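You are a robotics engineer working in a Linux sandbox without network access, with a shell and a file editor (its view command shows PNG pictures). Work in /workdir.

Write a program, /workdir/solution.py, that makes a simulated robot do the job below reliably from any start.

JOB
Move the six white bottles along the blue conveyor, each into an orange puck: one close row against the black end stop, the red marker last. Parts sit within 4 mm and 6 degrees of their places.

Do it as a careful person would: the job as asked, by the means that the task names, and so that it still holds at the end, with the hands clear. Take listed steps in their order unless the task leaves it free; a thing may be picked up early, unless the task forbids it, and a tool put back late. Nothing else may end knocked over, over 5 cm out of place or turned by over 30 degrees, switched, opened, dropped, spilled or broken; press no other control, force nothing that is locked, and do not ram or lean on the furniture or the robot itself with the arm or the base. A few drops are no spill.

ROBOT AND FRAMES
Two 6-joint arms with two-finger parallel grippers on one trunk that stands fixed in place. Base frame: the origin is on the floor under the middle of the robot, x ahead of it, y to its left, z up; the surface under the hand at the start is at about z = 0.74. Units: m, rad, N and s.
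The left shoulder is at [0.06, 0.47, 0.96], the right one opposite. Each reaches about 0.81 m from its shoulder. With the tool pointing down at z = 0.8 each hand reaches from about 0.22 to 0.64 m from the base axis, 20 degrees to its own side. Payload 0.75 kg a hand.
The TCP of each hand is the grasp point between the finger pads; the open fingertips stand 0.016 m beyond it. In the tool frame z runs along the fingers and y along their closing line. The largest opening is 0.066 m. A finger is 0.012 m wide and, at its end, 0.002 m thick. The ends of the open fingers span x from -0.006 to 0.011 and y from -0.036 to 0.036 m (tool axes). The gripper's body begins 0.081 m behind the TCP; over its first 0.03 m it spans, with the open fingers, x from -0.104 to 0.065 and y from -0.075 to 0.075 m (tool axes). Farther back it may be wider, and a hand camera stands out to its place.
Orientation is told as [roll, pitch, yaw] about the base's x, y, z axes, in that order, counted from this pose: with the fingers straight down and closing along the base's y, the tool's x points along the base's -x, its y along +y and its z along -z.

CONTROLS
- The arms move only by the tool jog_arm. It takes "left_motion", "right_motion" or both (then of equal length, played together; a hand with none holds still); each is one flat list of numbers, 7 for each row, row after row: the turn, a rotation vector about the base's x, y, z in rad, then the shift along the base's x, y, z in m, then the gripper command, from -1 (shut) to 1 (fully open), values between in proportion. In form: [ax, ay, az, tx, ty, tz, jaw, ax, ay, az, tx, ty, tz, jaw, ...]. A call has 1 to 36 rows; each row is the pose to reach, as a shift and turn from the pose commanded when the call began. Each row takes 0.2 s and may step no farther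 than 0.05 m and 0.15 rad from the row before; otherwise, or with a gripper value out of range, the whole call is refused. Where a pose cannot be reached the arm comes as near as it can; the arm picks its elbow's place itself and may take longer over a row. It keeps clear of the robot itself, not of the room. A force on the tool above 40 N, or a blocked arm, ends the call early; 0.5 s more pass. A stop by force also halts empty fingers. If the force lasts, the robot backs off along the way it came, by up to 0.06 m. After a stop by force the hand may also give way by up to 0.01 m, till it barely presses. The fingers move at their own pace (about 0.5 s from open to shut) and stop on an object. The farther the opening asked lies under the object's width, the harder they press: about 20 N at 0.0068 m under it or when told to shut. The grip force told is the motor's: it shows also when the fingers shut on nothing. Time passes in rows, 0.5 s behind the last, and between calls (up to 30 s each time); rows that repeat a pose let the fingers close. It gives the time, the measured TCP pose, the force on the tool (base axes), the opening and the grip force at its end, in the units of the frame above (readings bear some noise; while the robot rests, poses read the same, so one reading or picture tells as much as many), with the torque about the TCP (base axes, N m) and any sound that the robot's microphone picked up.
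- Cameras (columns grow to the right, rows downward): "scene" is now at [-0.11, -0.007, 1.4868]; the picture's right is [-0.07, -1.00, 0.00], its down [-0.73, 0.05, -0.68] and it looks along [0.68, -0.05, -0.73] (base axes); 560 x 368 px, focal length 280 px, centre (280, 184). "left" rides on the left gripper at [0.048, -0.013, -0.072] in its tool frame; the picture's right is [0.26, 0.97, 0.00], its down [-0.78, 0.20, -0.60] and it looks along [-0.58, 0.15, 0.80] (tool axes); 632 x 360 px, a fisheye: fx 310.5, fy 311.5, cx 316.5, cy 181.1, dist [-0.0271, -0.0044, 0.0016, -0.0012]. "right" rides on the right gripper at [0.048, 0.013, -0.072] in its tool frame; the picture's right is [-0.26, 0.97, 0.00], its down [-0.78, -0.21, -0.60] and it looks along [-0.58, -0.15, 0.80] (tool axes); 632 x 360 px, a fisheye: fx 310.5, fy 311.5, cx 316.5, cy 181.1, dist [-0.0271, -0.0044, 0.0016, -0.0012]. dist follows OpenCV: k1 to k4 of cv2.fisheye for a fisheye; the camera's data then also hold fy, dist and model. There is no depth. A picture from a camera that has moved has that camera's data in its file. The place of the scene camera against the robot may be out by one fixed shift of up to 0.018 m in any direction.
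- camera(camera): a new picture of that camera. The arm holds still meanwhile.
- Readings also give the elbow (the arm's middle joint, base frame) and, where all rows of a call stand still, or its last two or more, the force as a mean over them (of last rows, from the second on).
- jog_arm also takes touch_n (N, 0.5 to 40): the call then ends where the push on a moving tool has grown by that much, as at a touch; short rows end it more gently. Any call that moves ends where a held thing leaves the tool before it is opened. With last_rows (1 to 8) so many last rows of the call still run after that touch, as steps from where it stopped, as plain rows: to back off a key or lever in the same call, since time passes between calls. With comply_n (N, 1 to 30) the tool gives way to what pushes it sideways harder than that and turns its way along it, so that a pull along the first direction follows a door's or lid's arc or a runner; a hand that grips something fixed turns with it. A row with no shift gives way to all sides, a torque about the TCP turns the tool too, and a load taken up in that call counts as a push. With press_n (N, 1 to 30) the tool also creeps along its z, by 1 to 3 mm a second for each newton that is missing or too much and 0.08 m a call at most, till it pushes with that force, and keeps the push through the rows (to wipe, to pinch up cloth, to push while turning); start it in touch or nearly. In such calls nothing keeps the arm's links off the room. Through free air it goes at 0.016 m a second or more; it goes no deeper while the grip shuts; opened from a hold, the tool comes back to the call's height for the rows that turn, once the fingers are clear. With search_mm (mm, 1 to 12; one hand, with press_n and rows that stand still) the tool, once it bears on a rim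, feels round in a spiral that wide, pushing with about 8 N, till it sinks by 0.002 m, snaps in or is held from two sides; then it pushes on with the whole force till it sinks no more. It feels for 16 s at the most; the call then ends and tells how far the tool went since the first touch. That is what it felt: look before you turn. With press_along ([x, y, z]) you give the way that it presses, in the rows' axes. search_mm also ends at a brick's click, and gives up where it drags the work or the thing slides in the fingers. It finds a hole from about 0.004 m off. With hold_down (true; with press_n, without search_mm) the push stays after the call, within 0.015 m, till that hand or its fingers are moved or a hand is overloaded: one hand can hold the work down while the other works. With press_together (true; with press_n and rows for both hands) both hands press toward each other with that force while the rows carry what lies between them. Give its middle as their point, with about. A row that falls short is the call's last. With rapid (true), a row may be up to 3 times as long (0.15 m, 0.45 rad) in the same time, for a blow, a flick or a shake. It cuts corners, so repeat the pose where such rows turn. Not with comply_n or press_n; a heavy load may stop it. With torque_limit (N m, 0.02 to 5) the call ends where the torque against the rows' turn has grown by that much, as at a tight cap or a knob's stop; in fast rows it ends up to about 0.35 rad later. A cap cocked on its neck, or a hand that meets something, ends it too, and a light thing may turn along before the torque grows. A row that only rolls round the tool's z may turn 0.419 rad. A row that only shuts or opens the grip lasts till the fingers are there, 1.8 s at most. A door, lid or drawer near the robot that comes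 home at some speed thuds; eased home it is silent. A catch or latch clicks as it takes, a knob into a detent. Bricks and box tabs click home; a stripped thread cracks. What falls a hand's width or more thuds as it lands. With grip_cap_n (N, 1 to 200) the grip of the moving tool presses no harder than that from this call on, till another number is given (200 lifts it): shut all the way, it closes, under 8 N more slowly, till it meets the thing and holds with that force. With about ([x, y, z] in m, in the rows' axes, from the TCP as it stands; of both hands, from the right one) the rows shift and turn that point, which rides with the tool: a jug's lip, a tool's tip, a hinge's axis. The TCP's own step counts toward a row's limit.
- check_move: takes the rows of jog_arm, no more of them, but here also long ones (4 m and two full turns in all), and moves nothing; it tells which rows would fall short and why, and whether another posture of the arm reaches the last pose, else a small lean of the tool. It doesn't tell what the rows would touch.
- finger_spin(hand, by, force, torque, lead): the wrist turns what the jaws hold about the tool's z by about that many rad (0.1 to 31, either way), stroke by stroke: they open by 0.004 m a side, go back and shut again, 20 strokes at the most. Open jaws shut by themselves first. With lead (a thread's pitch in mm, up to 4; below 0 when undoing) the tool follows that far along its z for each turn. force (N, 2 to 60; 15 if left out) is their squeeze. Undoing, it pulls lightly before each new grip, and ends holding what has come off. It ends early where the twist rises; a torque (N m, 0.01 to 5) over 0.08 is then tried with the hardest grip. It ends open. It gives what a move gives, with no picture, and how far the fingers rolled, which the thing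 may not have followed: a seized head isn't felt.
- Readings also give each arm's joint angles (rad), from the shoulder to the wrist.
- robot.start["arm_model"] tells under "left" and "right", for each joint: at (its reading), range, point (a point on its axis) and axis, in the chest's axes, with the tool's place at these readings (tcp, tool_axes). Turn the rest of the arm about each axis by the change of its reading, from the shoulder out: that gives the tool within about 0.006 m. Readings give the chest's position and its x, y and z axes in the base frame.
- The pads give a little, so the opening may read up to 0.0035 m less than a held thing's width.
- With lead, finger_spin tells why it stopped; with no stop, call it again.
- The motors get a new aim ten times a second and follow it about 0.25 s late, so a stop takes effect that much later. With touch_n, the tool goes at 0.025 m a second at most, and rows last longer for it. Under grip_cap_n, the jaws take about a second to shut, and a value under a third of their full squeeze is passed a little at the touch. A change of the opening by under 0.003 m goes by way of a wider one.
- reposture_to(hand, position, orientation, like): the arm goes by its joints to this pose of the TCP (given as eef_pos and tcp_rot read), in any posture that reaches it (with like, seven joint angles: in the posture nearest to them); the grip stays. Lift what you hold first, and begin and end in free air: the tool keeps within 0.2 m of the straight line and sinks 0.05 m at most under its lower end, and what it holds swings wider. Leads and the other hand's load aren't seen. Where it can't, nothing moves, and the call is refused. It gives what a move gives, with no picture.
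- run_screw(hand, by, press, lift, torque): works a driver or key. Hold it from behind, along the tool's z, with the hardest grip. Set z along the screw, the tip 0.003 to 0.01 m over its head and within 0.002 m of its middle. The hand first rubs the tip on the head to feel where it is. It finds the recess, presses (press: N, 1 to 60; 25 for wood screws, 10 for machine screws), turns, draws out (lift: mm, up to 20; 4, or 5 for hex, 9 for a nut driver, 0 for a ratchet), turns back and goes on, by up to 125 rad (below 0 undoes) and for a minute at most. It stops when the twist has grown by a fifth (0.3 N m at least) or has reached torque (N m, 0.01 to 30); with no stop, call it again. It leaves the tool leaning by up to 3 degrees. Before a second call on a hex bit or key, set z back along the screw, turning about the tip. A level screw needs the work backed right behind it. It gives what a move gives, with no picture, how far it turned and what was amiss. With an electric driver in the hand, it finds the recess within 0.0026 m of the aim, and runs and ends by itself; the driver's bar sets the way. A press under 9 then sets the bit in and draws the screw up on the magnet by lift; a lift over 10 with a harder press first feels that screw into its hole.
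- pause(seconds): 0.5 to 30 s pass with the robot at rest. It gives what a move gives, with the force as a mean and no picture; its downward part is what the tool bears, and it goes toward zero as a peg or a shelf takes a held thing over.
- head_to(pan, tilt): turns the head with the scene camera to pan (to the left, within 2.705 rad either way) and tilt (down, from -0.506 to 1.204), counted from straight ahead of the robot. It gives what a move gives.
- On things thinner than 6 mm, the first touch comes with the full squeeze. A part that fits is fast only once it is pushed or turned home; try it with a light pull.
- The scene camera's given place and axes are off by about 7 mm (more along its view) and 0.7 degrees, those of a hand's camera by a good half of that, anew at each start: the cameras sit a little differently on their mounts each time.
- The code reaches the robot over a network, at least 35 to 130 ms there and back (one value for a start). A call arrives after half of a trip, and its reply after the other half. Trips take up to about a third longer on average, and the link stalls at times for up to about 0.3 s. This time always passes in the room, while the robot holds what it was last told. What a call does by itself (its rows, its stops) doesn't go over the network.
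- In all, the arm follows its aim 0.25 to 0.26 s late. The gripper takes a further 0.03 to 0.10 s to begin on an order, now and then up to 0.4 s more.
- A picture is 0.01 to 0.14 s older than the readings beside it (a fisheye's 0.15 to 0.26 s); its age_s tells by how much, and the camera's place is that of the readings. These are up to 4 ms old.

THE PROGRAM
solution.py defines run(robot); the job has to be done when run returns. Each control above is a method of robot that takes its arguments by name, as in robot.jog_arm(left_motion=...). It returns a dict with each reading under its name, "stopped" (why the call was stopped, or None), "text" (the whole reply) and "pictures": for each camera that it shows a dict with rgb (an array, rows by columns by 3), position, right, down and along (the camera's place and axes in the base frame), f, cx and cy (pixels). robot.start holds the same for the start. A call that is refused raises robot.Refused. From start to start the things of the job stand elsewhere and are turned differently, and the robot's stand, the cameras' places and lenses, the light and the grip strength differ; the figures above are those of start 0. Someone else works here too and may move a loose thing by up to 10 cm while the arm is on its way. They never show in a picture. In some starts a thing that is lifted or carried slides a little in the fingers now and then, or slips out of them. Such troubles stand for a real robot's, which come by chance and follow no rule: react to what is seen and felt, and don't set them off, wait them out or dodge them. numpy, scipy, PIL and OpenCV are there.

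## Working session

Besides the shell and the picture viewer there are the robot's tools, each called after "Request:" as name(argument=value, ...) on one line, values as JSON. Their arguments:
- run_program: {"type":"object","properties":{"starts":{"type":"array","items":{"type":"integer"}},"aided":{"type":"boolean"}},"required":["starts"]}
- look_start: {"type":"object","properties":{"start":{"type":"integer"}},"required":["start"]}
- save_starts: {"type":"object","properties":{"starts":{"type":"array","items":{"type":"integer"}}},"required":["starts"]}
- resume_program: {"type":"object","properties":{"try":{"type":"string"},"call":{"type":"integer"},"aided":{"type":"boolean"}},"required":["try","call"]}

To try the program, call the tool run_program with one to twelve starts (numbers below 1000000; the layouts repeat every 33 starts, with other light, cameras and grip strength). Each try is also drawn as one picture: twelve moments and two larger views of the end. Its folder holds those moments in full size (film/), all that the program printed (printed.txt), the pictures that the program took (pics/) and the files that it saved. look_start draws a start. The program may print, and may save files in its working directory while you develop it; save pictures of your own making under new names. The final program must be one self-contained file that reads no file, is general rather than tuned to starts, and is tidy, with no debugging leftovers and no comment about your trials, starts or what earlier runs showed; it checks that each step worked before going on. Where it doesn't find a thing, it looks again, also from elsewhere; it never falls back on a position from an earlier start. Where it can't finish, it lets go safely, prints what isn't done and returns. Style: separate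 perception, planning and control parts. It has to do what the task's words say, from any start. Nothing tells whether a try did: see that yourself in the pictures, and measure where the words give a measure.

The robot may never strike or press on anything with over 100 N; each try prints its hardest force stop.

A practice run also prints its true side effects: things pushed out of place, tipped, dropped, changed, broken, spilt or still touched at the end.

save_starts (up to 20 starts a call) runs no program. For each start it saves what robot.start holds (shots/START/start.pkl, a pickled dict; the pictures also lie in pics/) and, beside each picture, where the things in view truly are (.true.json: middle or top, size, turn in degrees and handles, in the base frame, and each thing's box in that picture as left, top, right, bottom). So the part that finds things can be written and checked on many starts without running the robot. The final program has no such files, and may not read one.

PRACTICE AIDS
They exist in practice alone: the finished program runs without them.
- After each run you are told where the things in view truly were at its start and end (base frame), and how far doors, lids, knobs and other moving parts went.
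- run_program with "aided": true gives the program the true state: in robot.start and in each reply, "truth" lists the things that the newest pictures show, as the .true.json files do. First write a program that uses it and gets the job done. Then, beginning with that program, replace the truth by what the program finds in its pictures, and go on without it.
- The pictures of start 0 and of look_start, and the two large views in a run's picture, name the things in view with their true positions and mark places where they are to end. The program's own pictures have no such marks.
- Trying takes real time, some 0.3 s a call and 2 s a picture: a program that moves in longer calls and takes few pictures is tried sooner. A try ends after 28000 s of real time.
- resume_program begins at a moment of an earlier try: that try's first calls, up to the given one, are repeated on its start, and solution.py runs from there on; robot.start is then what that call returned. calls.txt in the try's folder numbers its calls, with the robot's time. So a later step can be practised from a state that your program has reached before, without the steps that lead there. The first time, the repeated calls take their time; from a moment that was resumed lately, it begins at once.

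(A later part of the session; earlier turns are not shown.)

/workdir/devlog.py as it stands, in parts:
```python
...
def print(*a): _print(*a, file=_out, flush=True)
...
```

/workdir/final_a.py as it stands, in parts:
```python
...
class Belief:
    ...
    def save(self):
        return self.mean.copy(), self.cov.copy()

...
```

View /workdir/v/slip25.png

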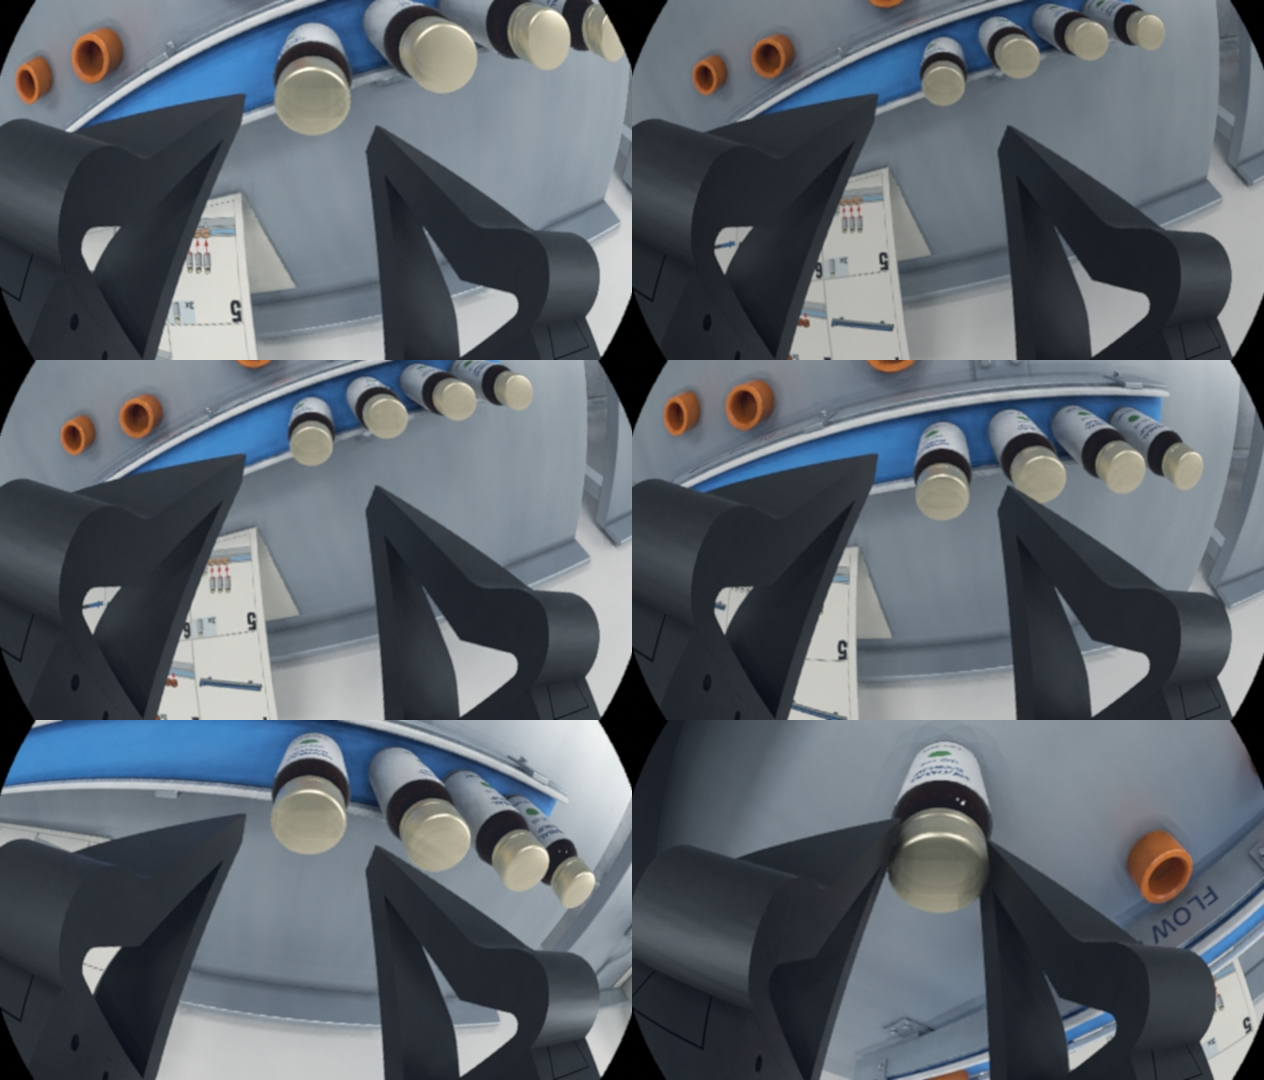

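Request:
run_program(starts=[9900,9902,9904,9906,9908,9910,9911,9913,9915,9917,9919,9920], aided=false)

```text
start 9900: the program ran to its end; ended at 563 s after 292 calls; force stops 0; side effects: none; picture: runs/029_start9900/film.png
truly, at the start (base frame, m): orange puck middle [0.384, -0.291, 0.754], turned 86.0 degrees; white bottle middle [0.567, 0.035, 0.85], turned -62.0 degrees; orange puck middle [0.442, -0.155, 0.754], turned 56.0 degrees; white bottle middle [0.564, 0.087, 0.85], turned -53.0 degrees; orange puck middle [0.349, -0.218, 0.754], turned -86.0 degrees; white bottle middle [0.566, 0.139, 0.85], turned -60.0 degrees; orange puck middle [0.316, -0.14, 0.754], turned 158.0 degrees; white bottle middle [0.564, 0.191, 0.85], turned -112.0 degrees; orange puck middle [0.314, -0.059, 0.754], turned -169.0 degrees; white bottle middle [0.565, 0.243, 0.85], turned -90.0 degrees; orange puck middle [0.425, -0.007, 0.754], turned -33.0 degrees; white bottle middle [0.567, 0.295, 0.85], turned -61.0 degrees; red lot marker middle [0.328, 0.102, 0.788], turned 108.0 degrees
truly, at the end (base frame, m): orange puck middle [0.564, -0.465, 0.816], turned 129.0 degrees; white bottle middle [0.564, -0.465, 0.856], turned -107.0 degrees; orange puck middle [0.566, -0.263, 0.816], turned 68.0 degrees; white bottle middle [0.566, -0.414, 0.856], turned -98.0 degrees; orange puck middle [0.565, -0.414, 0.816], turned -80.0 degrees; white bottle middle [0.564, -0.365, 0.856], turned -123.0 degrees; orange puck middle [0.564, -0.365, 0.816], turned 159.0 degrees; white bottle middle [0.564, -0.314, 0.856], turned -172.0 degrees; orange puck middle [0.565, -0.313, 0.816], turned -160.0 degrees; white bottle middle [0.566, -0.263, 0.856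], turned -139.0 degrees; orange puck middle [0.566, -0.212, 0.816], turned -35.0 degrees; white bottle middle [0.566, -0.213, 0.856], turned -125.0 degrees; red lot marker middle [0.565, -0.163, 0.85], turned 45.0 degrees
Done: six bottles in pucks and the marker stand in a close row.

start 9902: the program ran to its end; ended at 584 s after 308 calls; force stops 0; side effects: none; picture: runs/029_start9902/film.png
truly, at the start (base frame, m): orange puck middle [0.362, -0.165, 0.754], turned 90.0 degrees; white bottle middle [0.567, 0.135, 0.85], turned -62.0 degrees; orange puck middle [0.46, -0.232, 0.754], turned -97.0 degrees; white bottle middle [0.564, 0.187, 0.85], turned -53.0 degrees; orange puck middle [0.488, -0.094, 0.754], turned -100.0 degrees; white bottle middle [0.566, 0.239, 0.85], turned -60.0 degrees; orange puck middle [0.39, -0.081, 0.754], turned -156.0 degrees; white bottle middle [0.564, 0.291, 0.85], turned -112.0 degrees; orange puck middle [0.31, 0.022, 0.754], turned 9.0 degrees; white bottle middle [0.565, 0.343, 0.85], turned -90.0 degrees; orange puck middle [0.451, 0.08, 0.754], turned -60.0 degrees; white bottle middle [0.567, 0.395, 0.85], turned -61.0 degrees; red lot marker middle [0.463, 0.176, 0.788], turned -6.0 degrees
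truly, at the end (base frame, m): orange puck middle [0.566, -0.365, 0.816], turned 117.0 degrees; white bottle middle [0.566, -0.365, 0.856], turned -115.0 degrees; orange puck middle [0.565, -0.315, 0.816], turned -140.0 degrees; white bottle middle [0.566, -0.314, 0.856], turned -94.0 degrees; orange puck middle [0.564, -0.163, 0.816], turned -138.0 degrees; white bottle middle [0.565, -0.264, 0.856], turned -101.0 degrees; orange puck middle [0.565, -0.264, 0.816], turned -151.0 degrees; white bottle middle [0.565, -0.214, 0.856], turned -158.0 degrees; orange puck middle [0.565, -0.213, 0.816], turned 14.0 degrees; white bottle middle [0.565, -0.163, 0.856], turned -153.0 degrees; orange puck middle [0.565, -0.113, 0.816], turned -113.0 degrees; white bottle middle [0.565, -0.114, 0.856], turned -112.0 degrees; red lot marker middle [0.564, -0.063, 0.85], turned -76.0 degrees
Done: six bottles in pucks and the marker stand in a close row.

start 9904: the program ran to its end; ended at 561 s after 289 calls; force stops 0; side effects: none; picture: runs/029_start9904/film.png
truly, at the start (base frame, m): orange puck middle [0.367, -0.386, 0.754], turned 75.0 degrees; white bottle middle [0.562, 0.016, 0.85], turned -1.0 degrees; orange puck middle [0.462, -0.28, 0.754], turned -120.0 degrees; white bottle middle [0.564, 0.087, 0.85], turned -53.0 degrees; orange puck middle [0.442, -0.154, 0.754], turned 65.0 degrees; white bottle middle [0.566, 0.139, 0.85], turned -60.0 degrees; orange puck middle [0.328, -0.141, 0.754], turned -111.0 degrees; white bottle middle [0.564, 0.191, 0.85], turned -112.0 degrees; orange puck middle [0.339, -0.008, 0.754], turned -95.0 degrees; white bottle middle [0.565, 0.243, 0.85], turned -90.0 degrees; orange puck middle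 [0.495, -0.06, 0.754], turned 150.0 degrees; white bottle middle [0.567, 0.295, 0.85], turned -61.0 degrees; red lot marker middle [0.431, 0.067, 0.788], turned -144.0 degrees
truly, at the end (base frame, m): orange puck middle [0.565, -0.465, 0.816], turned 134.0 degrees; white bottle middle [0.565, -0.465, 0.856], turned -77.0 degrees; orange puck middle [0.565, -0.364, 0.816], turned -84.0 degrees; white bottle middle [0.565, -0.415, 0.856], turned -127.0 degrees; orange puck middle [0.566, -0.313, 0.816], turned 94.0 degrees; white bottle middle [0.565, -0.365, 0.856], turned -134.0 degrees; orange puck middle [0.566, -0.415, 0.816], turned -105.0 degrees; white bottle middle [0.566, -0.314, 0.856], turned -169.0 degrees; orange puck middle [0.565, -0.264, 0.816], turned -102.0 degrees; white bottle middle [0.565, -0.264, 0.856], turned -126.0 degrees; orange puck middle [0.565, -0.214, 0.816], turned 111.0 degrees; white bottle middle [0.566, -0.215, 0.856], turned -117.0 degrees; red lot marker middle [0.564, -0.164, 0.85], turned 162.0 degrees
Done: six bottles in pucks and the marker stand in a close row.

start 9906: the program ran to its end; ended at 550 s after 278 calls; force stops 0; side effects: none; picture: runs/029_start9906/film.png
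truly, at the start (base frame, m): orange puck middle [0.478, -0.173, 0.754], turned -39.0 degrees; white bottle middle [0.617, 0.235, 0.85], turned -62.0 degrees; orange puck middle [0.543, -0.069, 0.754], turned 14.0 degrees; white bottle middle [0.614, 0.287, 0.85], turned -53.0 degrees; orange puck middle [0.454, 0.075, 0.754], turned 114.0 degrees; white bottle middle [0.616, 0.339, 0.85], turned -60.0 degrees; orange puck middle [0.541, 0.034, 0.754], turned 159.0 degrees; white bottle middle [0.614, 0.391, 0.85], turned -112.0 degrees; orange puck middle [0.453, 0.171, 0.754], turned 154.0 degrees; white bottle middle [0.615, 0.443, 0.85], turned -90.0 degrees; orange puck middle [0.526, 0.281, 0.754], turned 163.0 degrees; white bottle middle [0.617, 0.495, 0.85], turned -61.0 degrees; red lot marker middle [0.308, 0.184, 0.788], turned -34.0 degrees
truly, at the end (base frame, m): orange puck middle [0.615, -0.265, 0.816], turned -100.0 degrees; white bottle middle [0.614, -0.265, 0.856], turned -104.0 degrees; orange puck middle [0.615, -0.216, 0.816], turned -29.0 degrees; white bottle middle [0.616, -0.216, 0.856], turned -106.0 degrees; orange puck middle [0.615, -0.164, 0.816], turned 59.0 degrees; white bottle middle [0.615, -0.165, 0.856], turned -153.0 degrees; orange puck middle [0.615, -0.115, 0.816], turned 145.0 degrees; white bottle middle [0.616, -0.115, 0.856], turned 159.0 degrees; orange puck middle [0.616, -0.064, 0.816], turned -170.0 degrees; white bottle middle [0.616, -0.064, 0.856], turned 180.0 degrees; orange puck middle [0.616, -0.015, 0.816], turned 117.0 degrees; white bottle middle [0.616, -0.015, 0.856], turned -74.0 degrees; red lot marker middle [0.615, 0.035, 0.85], turned -52.0 degrees
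Done: six bottles in pucks and the marker stand in a close row.

start 9908: the program ran to its end; ended at 651 s after 333 calls; force stops 0; side effects: none; picture: runs/029_start9908/film.png
truly, at the start (base frame, m): orange puck middle [0.474, -0.22, 0.754], turned -69.0 degrees; white bottle middle [0.617, 0.185, 0.85], turned -62.0 degrees; orange puck middle [0.334, -0.026, 0.754], turned -94.0 degrees; white bottle middle [0.614, 0.237, 0.85], turned -53.0 degrees; orange puck middle [0.425, -0.082, 0.754], turned 76.0 degrees; white bottle middle [0.616, 0.289, 0.85], turned -60.0 degrees; orange puck middle [0.484, 0.049, 0.754], turned 43.0 degrees; white bottle middle [0.614, 0.341, 0.85], turned -112.0 degrees; orange puck middle [0.402, 0.145, 0.754], turned 165.0 degrees; white bottle middle [0.615, 0.393, 0.85], turned -90.0 degrees; orange puck middle [0.428, 0.317, 0.754], turned -144.0 degrees; white bottle middle [0.623, 0.465, 0.85], turned -81.0 degrees; red lot marker middle [0.522, 0.192, 0.788], turned 36.0 degrees
truly, at the end (base frame, m): orange puck middle [0.614, -0.314, 0.816], turned -22.0 degrees; white bottle middle [0.615, -0.314, 0.856], turned -106.0 degrees; orange puck middle [0.615, -0.264, 0.816], turned -107.0 degrees; white bottle middle [0.615, -0.264, 0.856], turned -123.0 degrees; orange puck middle [0.616, -0.213, 0.816], turned 76.0 degrees; white bottle middle [0.616, -0.213, 0.856], turned -91.0 degrees; orange puck middle [0.615, -0.164, 0.816], turned -37.0 degrees; white bottle middle [0.616, -0.163, 0.856], turned 154.0 degrees; orange puck middle [0.614, -0.114, 0.816], turned 111.0 degrees; white bottle middle [0.614, -0.113, 0.856], turned 177.0 degrees; orange puck middle [0.615, -0.064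, 0.816], turned -133.0 degrees; white bottle middle [0.615, -0.063, 0.856], turned -175.0 degrees; red lot marker middle [0.616, -0.013, 0.85], turned -4.0 degrees
Trouble: puck 3 is not where it was
Done: six bottles in pucks and the marker stand in a close row.

start 9910: the program ran to its end; ended at 626 s after 332 calls; force stops 0; side effects: none; picture: runs/029_start9910/film.png
truly, at the start (base frame, m): orange puck middle [0.427, -0.297, 0.754], turned 51.0 degrees; white bottle middle [0.559, 0.111, 0.85], turned 144.0 degrees; orange puck middle [0.385, -0.176, 0.754], turned -105.0 degrees; white bottle middle [0.564, 0.187, 0.85], turned -53.0 degrees; orange puck middle [0.458, -0.093, 0.754], turned -164.0 degrees; white bottle middle [0.566, 0.239, 0.85], turned -60.0 degrees; orange puck middle [0.504, 0.039, 0.754], turned 97.0 degrees; white bottle middle [0.564, 0.291, 0.85], turned -112.0 degrees; orange puck middle [0.4, 0.044, 0.754], turned 131.0 degrees; white bottle middle [0.565, 0.343, 0.85], turned -90.0 degrees; orange puck middle [0.474, 0.189, 0.754], turned -13.0 degrees; white bottle middle [0.567, 0.395, 0.85], turned -61.0 degrees; red lot marker middle [0.404, 0.296, 0.788], turned -22.0 degrees
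truly, at the end (base frame, m): orange puck middle [0.565, -0.365, 0.816], turned 100.0 degrees; white bottle middle [0.565, -0.365, 0.856], turned 79.0 degrees; orange puck middle [0.565, -0.315, 0.816], turned -101.0 degrees; white bottle middle [0.565, -0.315, 0.856], turned -113.0 degrees; orange puck middle [0.564, -0.264, 0.816], turned -139.0 degrees; white bottle middle [0.564, -0.265, 0.856], turned -122.0 degrees; orange puck middle [0.564, -0.162, 0.816], turned 50.0 degrees; white bottle middle [0.564, -0.213, 0.856], turned -159.0 degrees; orange puck middle [0.565, -0.213, 0.816], turned 36.0 degrees; white bottle middle [0.565, -0.163, 0.856], turned -152.0 degrees; orange puck middle [0.564, -0.113, 0.816], turned -78.0 degrees; white bottle middle [0.564, -0.113, 0.856], turned -105.0 degrees; red lot marker middle [0.567, -0.062, 0.85], turned -94.0 degrees
Done: six bottles in pucks and the marker stand in a close row.

start 9911: the program ran to its end; ended at 609 s after 312 calls; force stops 0; side effects: none; picture: runs/029_start9911/film.png
truly, at the start (base frame, m): orange puck middle [0.431, -0.306, 0.754], turned -82.0 degrees; white bottle middle [0.567, 0.108, 0.85], turned -34.0 degrees; orange puck middle [0.331, -0.164, 0.754], turned 141.0 degrees; white bottle middle [0.564, 0.187, 0.85], turned -53.0 degrees; orange puck middle [0.434, -0.116, 0.754], turned -84.0 degrees; white bottle middle [0.566, 0.239, 0.85], turned -60.0 degrees; orange puck middle [0.319, -0.046, 0.754], turned 26.0 degrees; white bottle middle [0.564, 0.291, 0.85], turned -112.0 degrees; orange puck middle [0.368, 0.044, 0.754], turned 92.0 degrees; white bottle middle [0.565, 0.343, 0.85], turned -90.0 degrees; orange puck middle [0.281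, 0.073, 0.754], turned -161.0 degrees; white bottle middle [0.567, 0.395, 0.85], turned -61.0 degrees; red lot marker middle [0.461, 0.214, 0.788], turned -84.0 degrees
truly, at the end (base frame, m): orange puck middle [0.565, -0.364, 0.816], turned -33.0 degrees; white bottle middle [0.565, -0.365, 0.856], turned -107.0 degrees; orange puck middle [0.565, -0.315, 0.816], turned 143.0 degrees; white bottle middle [0.565, -0.316, 0.856], turned -117.0 degrees; orange puck middle [0.564, -0.214, 0.816], turned -59.0 degrees; white bottle middle [0.564, -0.266, 0.856], turned -114.0 degrees; orange puck middle [0.563, -0.265, 0.816], turned 21.0 degrees; white bottle middle [0.565, -0.215, 0.856], turned -159.0 degrees; orange puck middle [0.565, -0.115, 0.816], turned 77.0 degrees; white bottle middle [0.566, -0.165, 0.856], turned -154.0 degrees; orange puck middle [0.565, -0.165, 0.816], turned 78.0 degrees; white bottle middle [0.565, -0.115, 0.856], turned -108.0 degrees; red lot marker middle [0.566, -0.064, 0.85], turned -141.0 degrees
Done: six bottles in pucks and the marker stand in a close row.

start 9913: the program ran to its end; ended at 640 s after 332 calls; force stops 0; side effects: none; picture: runs/029_start9913/film.png
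truly, at the start (base frame, m): orange puck middle [0.325, -0.205, 0.754], turned 139.0 degrees; white bottle middle [0.564, 0.132, 0.85], turned 132.0 degrees; orange puck middle [0.336, -0.042, 0.754], turned -104.0 degrees; white bottle middle [0.558, 0.204, 0.85], turned 105.0 degrees; orange puck middle [0.442, -0.027, 0.754], turned -2.0 degrees; white bottle middle [0.566, 0.289, 0.85], turned -60.0 degrees; orange puck middle [0.433, 0.041, 0.754], turned -86.0 degrees; white bottle middle [0.564, 0.341, 0.85], turned -112.0 degrees; orange puck middle [0.336, 0.049, 0.754], turned 12.0 degrees; white bottle middle [0.565, 0.393, 0.85], turned -90.0 degrees; orange puck middle [0.432, 0.13, 0.754], turned 95.0 degrees; white bottle middle [0.567, 0.445, 0.85], turned -61.0 degrees; red lot marker middle [0.329, 0.198, 0.788], turned -131.0 degrees
truly, at the end (base frame, m): orange puck middle [0.565, -0.314, 0.816], turned 172.0 degrees; white bottle middle [0.566, -0.315, 0.856], turned 62.0 degrees; orange puck middle [0.566, -0.264, 0.816], turned -108.0 degrees; white bottle middle [0.566, -0.264, 0.856], turned 33.0 degrees; orange puck middle [0.565, -0.214, 0.816], turned -97.0 degrees; white bottle middle [0.565, -0.214, 0.856], turned -144.0 degrees; orange puck middle [0.565, -0.114, 0.816], turned -94.0 degrees; white bottle middle [0.565, -0.165, 0.856], turned -178.0 degrees; orange puck middle [0.565, -0.164, 0.816], turned -90.0 degrees; white bottle middle [0.565, -0.114, 0.856], turned -137.0 degrees; orange puck middle [0.566, -0.064, 0.816], turned 71.0 degrees; white bottle middle [0.566, -0.064, 0.856], turned -102.0 degrees; red lot marker middle [0.566, -0.014, 0.85], turned -100.0 degrees
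Trouble: the right arm stopped in row 8 (right hand): the held thing left the tool; the commanded pose is now the measured one
Done: six bottles in pucks and the marker stand in a close row.

start 9915: the program ran to its end; ended at 648 s after 346 calls; force stops 0; side effects: none; picture: runs/029_start9915/film.png
truly, at the start (base frame, m): orange puck middle [0.414, -0.268, 0.754], turned 166.0 degrees; white bottle middle [0.567, 0.135, 0.85], turned -62.0 degrees; orange puck middle [0.477, -0.17, 0.754], turned 33.0 degrees; white bottle middle [0.564, 0.187, 0.85], turned -53.0 degrees; orange puck middle [0.501, -0.072, 0.754], turned -38.0 degrees; white bottle middle [0.566, 0.239, 0.85], turned -60.0 degrees; orange puck middle [0.415, 0.0, 0.754], turned 85.0 degrees; white bottle middle [0.564, 0.291, 0.85], turned -112.0 degrees; orange puck middle [0.502, 0.059, 0.754], turned -68.0 degrees; white bottle middle [0.565, 0.343, 0.85], turned -90.0 degrees; orange puck middle [0.335, 0.058, 0.754], turned 159.0 degrees; white bottle middle [0.567, 0.395, 0.85], turned -61.0 degrees; red lot marker middle [0.482, 0.189, 0.788], turned -154.0 degrees; leaflet middle [0.733, 0.012, 0.873], turned -89.0 degrees
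truly, at the end (base frame, m): orange puck middle [0.565, -0.365, 0.816], turned -149.0 degrees; white bottle middle [0.566, -0.365, 0.856], turned -117.0 degrees; orange puck middle [0.566, -0.315, 0.816], turned 90.0 degrees; white bottle middle [0.565, -0.316, 0.856], turned -112.0 degrees; orange puck middle [0.564, -0.164, 0.816], turned -108.0 degrees; white bottle middle [0.565, -0.265, 0.856], turned -109.0 degrees; orange puck middle [0.565, -0.264, 0.816], turned -3.0 degrees; white bottle middle [0.566, -0.214, 0.856], turned -172.0 degrees; orange puck middle [0.563, -0.114, 0.816], turned -123.0 degrees; white bottle middle [0.564, -0.165, 0.856], turned -152.0 degrees; orange puck middle [0.565, -0.214, 0.816], turned 59.0 degrees; white bottle middle [0.564, -0.115, 0.856], turned -119.0 degrees; red lot marker middle [0.567, -0.065, 0.85], turned 133.0 degrees
Trouble: puck 5 is not where it was
Trouble: the left arm stopped in row 8 (left hand): the held thing left the tool; the commanded pose is now the measured one
Done: six bottles in pucks and the marker stand in a close row.

start 9917: the program ran to its end; ended at 644 s after 331 calls; force stops 0; side effects: none; picture: runs/029_start9917/film.png
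truly, at the start (base frame, m): orange puck middle [0.354, -0.179, 0.754], turned 67.0 degrees; white bottle middle [0.568, 0.223, 0.85], turned -17.0 degrees; orange puck middle [0.43, -0.087, 0.754], turned -165.0 degrees; white bottle middle [0.564, 0.287, 0.85], turned -53.0 degrees; orange puck middle [0.437, 0.025, 0.754], turned 48.0 degrees; white bottle middle [0.566, 0.339, 0.85], turned -60.0 degrees; orange puck middle [0.315, 0.123, 0.754], turned -61.0 degrees; white bottle middle [0.564, 0.391, 0.85], turned -112.0 degrees; orange puck middle [0.504, 0.181, 0.754], turned -124.0 degrees; white bottle middle [0.565, 0.443, 0.85], turned -90.0 degrees; orange puck middle [0.467, 0.33, 0.754], turned -139.0 degrees; white bottle middle [0.567, 0.495, 0.85], turned -61.0 degrees; red lot marker middle [0.336, 0.361, 0.788], turned -67.0 degrees
truly, at the end (base frame, m): orange puck middle [0.565, -0.265, 0.816], turned 98.0 degrees; white bottle middle [0.566, -0.265, 0.856], turned -82.0 degrees; orange puck middle [0.566, -0.215, 0.816], turned -165.0 degrees; white bottle middle [0.566, -0.215, 0.856], turned -150.0 degrees; orange puck middle [0.565, -0.166, 0.816], turned 37.0 degrees; white bottle middle [0.565, -0.165, 0.856], turned -118.0 degrees; orange puck middle [0.565, -0.115, 0.816], turned -146.0 degrees; white bottle middle [0.565, -0.114, 0.856], turned -146.0 degrees; orange puck middle [0.566, -0.064, 0.816], turned -147.0 degrees; white bottle middle [0.565, -0.064, 0.856], turned -134.0 degrees; orange puck middle [0.566, -0.014, 0.816], turned 170.0 degrees; white bottle middle [0.566, -0.015, 0.856], turned -77.0 degrees; red lot marker middle [0.566, 0.037, 0.85], turned -126.0 degrees
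Trouble: the left arm stopped in row 11 (left hand): the held thing left the tool; the commanded pose is now the measured one
Trouble: the left arm fell short
Done: six bottles in pucks and the marker stand in a close row.

start 9919: the program ran to its end; ended at 700 s after 382 calls; force stops 0; side effects: none; picture: runs/029_start9919/film.png
truly, at the start (base frame, m): orange puck middle [0.361, -0.287, 0.754], turned 57.0 degrees; white bottle middle [0.559, 0.108, 0.85], turned -66.0 degrees; orange puck middle [0.366, -0.008, 0.754], turned 76.0 degrees; white bottle middle [0.564, 0.187, 0.85], turned -53.0 degrees; orange puck middle [0.461, -0.08, 0.754], turned 84.0 degrees; white bottle middle [0.566, 0.239, 0.85], turned -60.0 degrees; orange puck middle [0.458, -0.001, 0.754], turned -173.0 degrees; white bottle middle [0.564, 0.291, 0.85], turned -112.0 degrees; orange puck middle [0.452, 0.113, 0.754], turned -112.0 degrees; white bottle middle [0.565, 0.343, 0.85], turned -90.0 degrees; orange puck middle [0.364, 0.09, 0.754], turned -11.0 degrees; white bottle middle [0.567, 0.395, 0.85], turned -61.0 degrees; red lot marker middle [0.42, 0.197, 0.788], turned -120.0 degrees; leaflet middle [0.755, -0.073, 0.873], turned -97.0 degrees
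truly, at the end (base frame, m): orange puck middle [0.565, -0.365, 0.816], turned 99.0 degrees; white bottle middle [0.565, -0.366, 0.856], turned -138.0 degrees; orange puck middle [0.564, -0.314, 0.816], turned 67.0 degrees; white bottle middle [0.565, -0.314, 0.856], turned -133.0 degrees; orange puck middle [0.565, -0.264, 0.816], turned 124.0 degrees; white bottle middle [0.566, -0.264, 0.856], turned -122.0 degrees; orange puck middle [0.566, -0.213, 0.816], turned 105.0 degrees; white bottle middle [0.565, -0.213, 0.856], turned -173.0 degrees; orange puck middle [0.564, -0.113, 0.816], turned -171.0 degrees; white bottle middle [0.565, -0.164, 0.856], turned -142.0 degrees; orange puck middle [0.565, -0.163, 0.816], turned -111.0 degrees; white bottle middle [0.564, -0.114, 0.856], turned -114.0 degrees; red lot marker middle [0.565, -0.064, 0.85], turned -179.0 degrees
Trouble: the left arm stopped in row 9 (left hand): the held thing left the tool; the commanded pose is now the measured one
Trouble: the left arm stopped in row 10 (left hand): the held thing left the tool; the commanded pose is now the measured one
Trouble: the left arm stopped in row 9 (left hand): the held thing left the tool; the commanded pose is now the measured one
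Trouble: the right arm stopped in row 11 (right hand): the held thing left the tool; the commanded pose is now the measured one
Done: six bottles in pucks and the marker stand in a close row.

start 9920: the program ran to its end; ended at 637 s after 335 calls; force stops 0; side effects: none; picture: runs/029_start9920/film.png
truly, at the start (base frame, m): orange puck middle [0.474, -0.223, 0.754], turned -151.0 degrees; white bottle middle [0.567, 0.135, 0.85], turned -62.0 degrees; orange puck middle [0.382, -0.24, 0.754], turned -103.0 degrees; white bottle middle [0.564, 0.187, 0.85], turned -53.0 degrees; orange puck middle [0.459, -0.024, 0.754], turned -157.0 degrees; white bottle middle [0.566, 0.239, 0.85], turned -60.0 degrees; orange puck middle [0.35, -0.091, 0.754], turned 144.0 degrees; white bottle middle [0.564, 0.291, 0.85], turned -112.0 degrees; orange puck middle [0.472, 0.069, 0.754], turned -54.0 degrees; white bottle middle [0.565, 0.343, 0.85], turned -90.0 degrees; orange puck middle [0.501, 0.243, 0.754], turned -107.0 degrees; white bottle middle [0.573, 0.421, 0.85], turned -85.0 degrees; red lot marker middle [0.415, 0.321, 0.788], turned 48.0 degrees
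truly, at the end (base frame, m): orange puck middle [0.565, -0.314, 0.816], turned -104.0 degrees; white bottle middle [0.566, -0.365, 0.856], turned -124.0 degrees; orange puck middle [0.566, -0.365, 0.816], turned -66.0 degrees; white bottle middle [0.565, -0.315, 0.856], turned -126.0 degrees; orange puck middle [0.564, -0.214, 0.816], turned 111.0 degrees; white bottle middle [0.565, -0.264, 0.856], turned -123.0 degrees; orange puck middle [0.565, -0.263, 0.816], turned 150.0 degrees; white bottle middle [0.564, -0.214, 0.856], turned -160.0 degrees; orange puck middle [0.565, -0.163, 0.816], turned -123.0 degrees; white bottle middle [0.564, -0.163, 0.856], turned -146.0 degrees; orange puck middle [0.566, -0.113, 0.816], turned -154.0 degrees; white bottle middle [0.566, -0.113, 0.856], turned -143.0 degrees; red lot marker middle [0.565, -0.063, 0.85], turned -26.0 degrees
Trouble: puck 3 is not where it was
Done: six bottles in pucks and the marker stand in a close row.
```

```bash
cd /workdir && cat > chk29.py <<'EOF'
import numpy as np
D={
9900:(565,0,"564,-465 566,-263 565,-414 564,-365 565,-313 566,-212","564,-465 566,-414 564,-365 564,-314 566,-263 566,-213","565,-163"),
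9902:(565,100,"566,-365 565,-315 564,-163 565,-264 565,-213 565,-113","566,-365 566,-314 565,-264 565,-214 565,-163 565,-114","564,-63"),
9904:(565,0,"565,-465 565,-364 566,-313 566,-415 565,-264 565,-214","565,-465 565,-415 565,-365 566,-314 565,-264 566,-215","564,-164"),
9906:(615,200,"615,-265 615,-216 615,-164 615,-115 616,-64 616,-15","614,-265 616,-216 615,-165 616,-115 616,-64 616,-15","615,35"),
9908:(615,150,"614,-314 615,-264 616,-213 615,-164 614,-114 615,-64","615,-314 615,-264 616,-213 616,-163 614,-113 615,-63","616,-13"),
9910:(565,100,"565,-365 565,-315 564,-264 564,-162 565,-213 564,-113","565,-365 565,-315 564,-265 564,-213 565,-163 564,-113","567,-62"),
9911:(565,100,"565,-364 565,-315 564,-214 563,-265 565,-115 565,-165","565,-365 565,-316 564,-266 565,-215 566,-165 565,-115","566,-64"),
9913:(565,150,"565,-314 566,-264 565,-214 565,-114 565,-164 566,-64","566,-315 566,-264 565,-214 565,-165 565,-114 566,-64","566,-14"),
9915:(565,100,"565,-365 566,-315 564,-164 565,-264 563,-114 565,-214","566,-365 565,-316 565,-265 566,-214 564,-165 564,-115","567,-65"),
9917:(565,200,"565,-265 566,-215 565,-166 565,-115 566,-64 566,-14","566,-265 566,-215 565,-165 565,-114 565,-64 566,-15","566,37"),
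9919:(565,100,"565,-365 564,-314 565,-264 566,-213 564,-113 565,-163","565,-366 565,-314 566,-264 565,-213 565,-164 564,-114","565,-64"),
9920:(565,100,"565,-314 566,-365 564,-214 565,-263 565,-163 566,-113","566,-365 565,-315 565,-264 564,-214 564,-163 566,-113","565,-63"),
}
P=lambda s:np.array(sorted([tuple(map(int,t.split(','))) for t in s.split()],key=lambda p:p[1]))
for k,(x,off,p,b,m) in D.items():
    goal=np.array([(x,-490+off+25+50*i) for i in range(7)])
    e=[np.linalg.norm(P(p)-goal[:6],axis=1).max(),np.linalg.norm(P(b)-goal[:6],axis=1).max(),np.linalg.norm(P(m)[0]-goal[6])]
    print(k,np.round(e,1))
EOF
python3 chk29.py
cat > slips.py <<'EOF'
import glob,os
from PIL import Image, ImageDraw
tiles=[]
for run in ('029_start9913','029_start9915','029_start9917','029_start9919'):
    calls=[l.split() for l in open(f'runs/{run}/calls.txt')]
    pics=[p for p in sorted(glob.glob(f'runs/{run}/pics/*.png')) if not os.path.basename(p).startswith('000')]
    cams=[i for i,c in enumerate(calls) if c[3]=='camera']
    assert len(cams)==len(pics),(len(cams),len(pics))
    for i,c in enumerate(calls):
        if c[3]=='pause' and i>5 and calls[i+1][3]=='jog_arm':
            n=next(k for k,j in enumerate(cams) if j>i)
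            print(run,c[:2],[x[3][:3] for x in calls[i-5:i+14]])
            im=Image.open(pics[n]).convert('RGB').resize((421,240))
            ImageDraw.Draw(im).text((4,4),f'{run[9:]} {c[1]}s',fill=(255,255,0))
            tiles.append(im)
o=Image.new('RGB',(421*3,240*((len(tiles)+2)//3)))
for i,m in enumerate(tiles): o.paste(m,((i%3)*421,(i//3)*240))
o.save('v/slips29.png')
EOF
python3 slips.py
```

```text
9900 [3.2 2.2 2. ]
9902 [2.2 2.  2.2]
9904 [2.2 1.4 1.4]
9906 [1.4 1.4 0. ]
9908 [2.2 2.2 2.2]
9910 [3.2 2.2 3.6]
9911 [2.  1.4 1.4]
9913 [1.4 1.4 1.4]
9915 [2.2 1.4 2. ]
9917 [1.4 1.  2.2]
9919 [2.2 2.  1. ]
9920 [2.2 2.2 2. ]
029_start9913 ['245', '479.5'] ['jog', 'cam', 'jog', 'jog', 'jog', 'pau', 'jog', 'jog', 'jog', 'rep', 'pau', 'cam', 'pau', 'cam', 'jog', 'rep', 'jog', 'cam', 'jog']
029_start9915 ['145', '279.7'] ['jog', 'jog', 'cam', 'jog', 'cam', 'pau', 'jog', 'jog', 'jog', 'pau', 'cam', 'pau', 'cam', 'jog', 'cam', 'jog', 'jog', 'jog', 'cam']
029_start9915 ['212', '405.0'] ['jog', 'cam', 'jog', 'jog', 'jog', 'pau', 'jog', 'jog', 'jog', 'rep', 'pau', 'cam', 'pau', 'cam', 'jog', 'cam', 'jog', 'cam', 'jog']
029_start9917 ['181', '360.2'] ['jog', 'cam', 'jog', 'jog', 'jog', 'pau', 'jog', 'jog', 'jog', 'rep', 'pau', 'cam', 'pau', 'cam', 'jog', 'cam', 'jog', 'cam', 'jog']
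029_start9917 ['211', '416.6'] ['jog', 'jog', 'jog', 'cam', 'jog', 'pau', 'jog', 'jog', 'jog', 'rep', 'pau', 'cam', 'pau', 'cam', 'jog', 'cam', 'jog', 'jog', 'jog']
029_start9919 ['61', '120.2'] ['jog', 'cam', 'jog', 'jog', 'jog', 'pau', 'jog', 'jog', 'jog', 'rep', 'pau', 'cam', 'pau', 'cam', 'jog', 'cam', 'jog', 'cam', 'jog']
029_start9919 ['106', '199.4'] ['jog', 'cam', 'jog', 'jog', 'jog', 'pau', 'jog', 'jog', 'jog', 'rep', 'pau', 'cam', 'pau', 'cam', 'jog', 'cam', 'jog', 'cam', 'jog']
029_start9919 ['224', '419.7'] ['jog', 'cam', 'jog', 'jog', 'jog', 'pau', 'jog', 'jog', 'jog', 'rep', 'pau', 'cam', 'pau', 'cam', 'jog', 'cam', 'jog', 'cam', 'jog']
029_start9919 ['253', '469.4'] ['jog', 'cam', 'jog', 'jog', 'jog', 'pau', 'jog', 'jog', 'jog', 'rep', 'pau', 'cam', 'jog', 'cam', 'jog', 'cam', 'jog', 'cam', 'jog']
```

View /workdir/v/slips29.png

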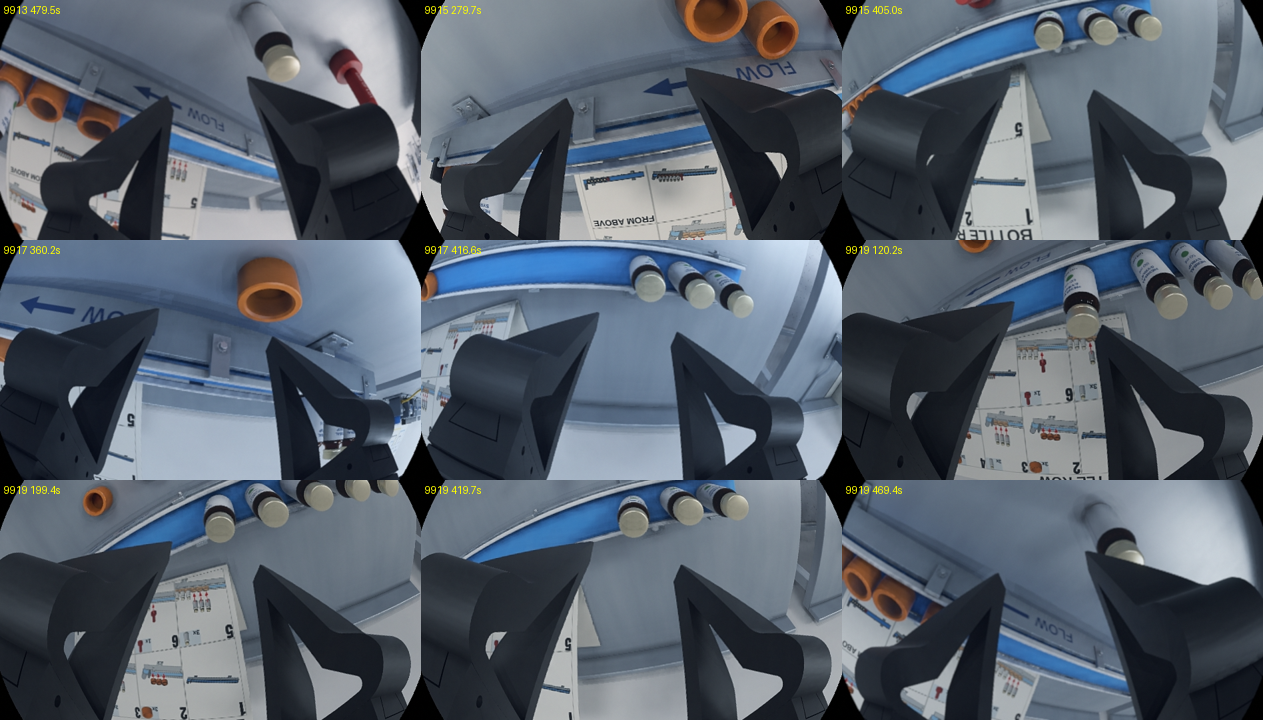

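```bash
cd /workdir && cmp solution.py runs/028_start21/solution.py && cmp solution.py runs/029_start9920/solution.py && echo identical; grep -h Trouble runs/028_*/printed.txt runs/029_*/printed.txt | sed -E 's/[0-9]+/N/g; s/(left|right) (arm|hand)/X/g' | sort | uniq -c
```

```text
identical
      7 Trouble: puck N is not where it was
      1 Trouble: the X fell short
      8 Trouble: the X stopped in row N (X): the held thing left the tool; the commanded pose is now the measured one
```

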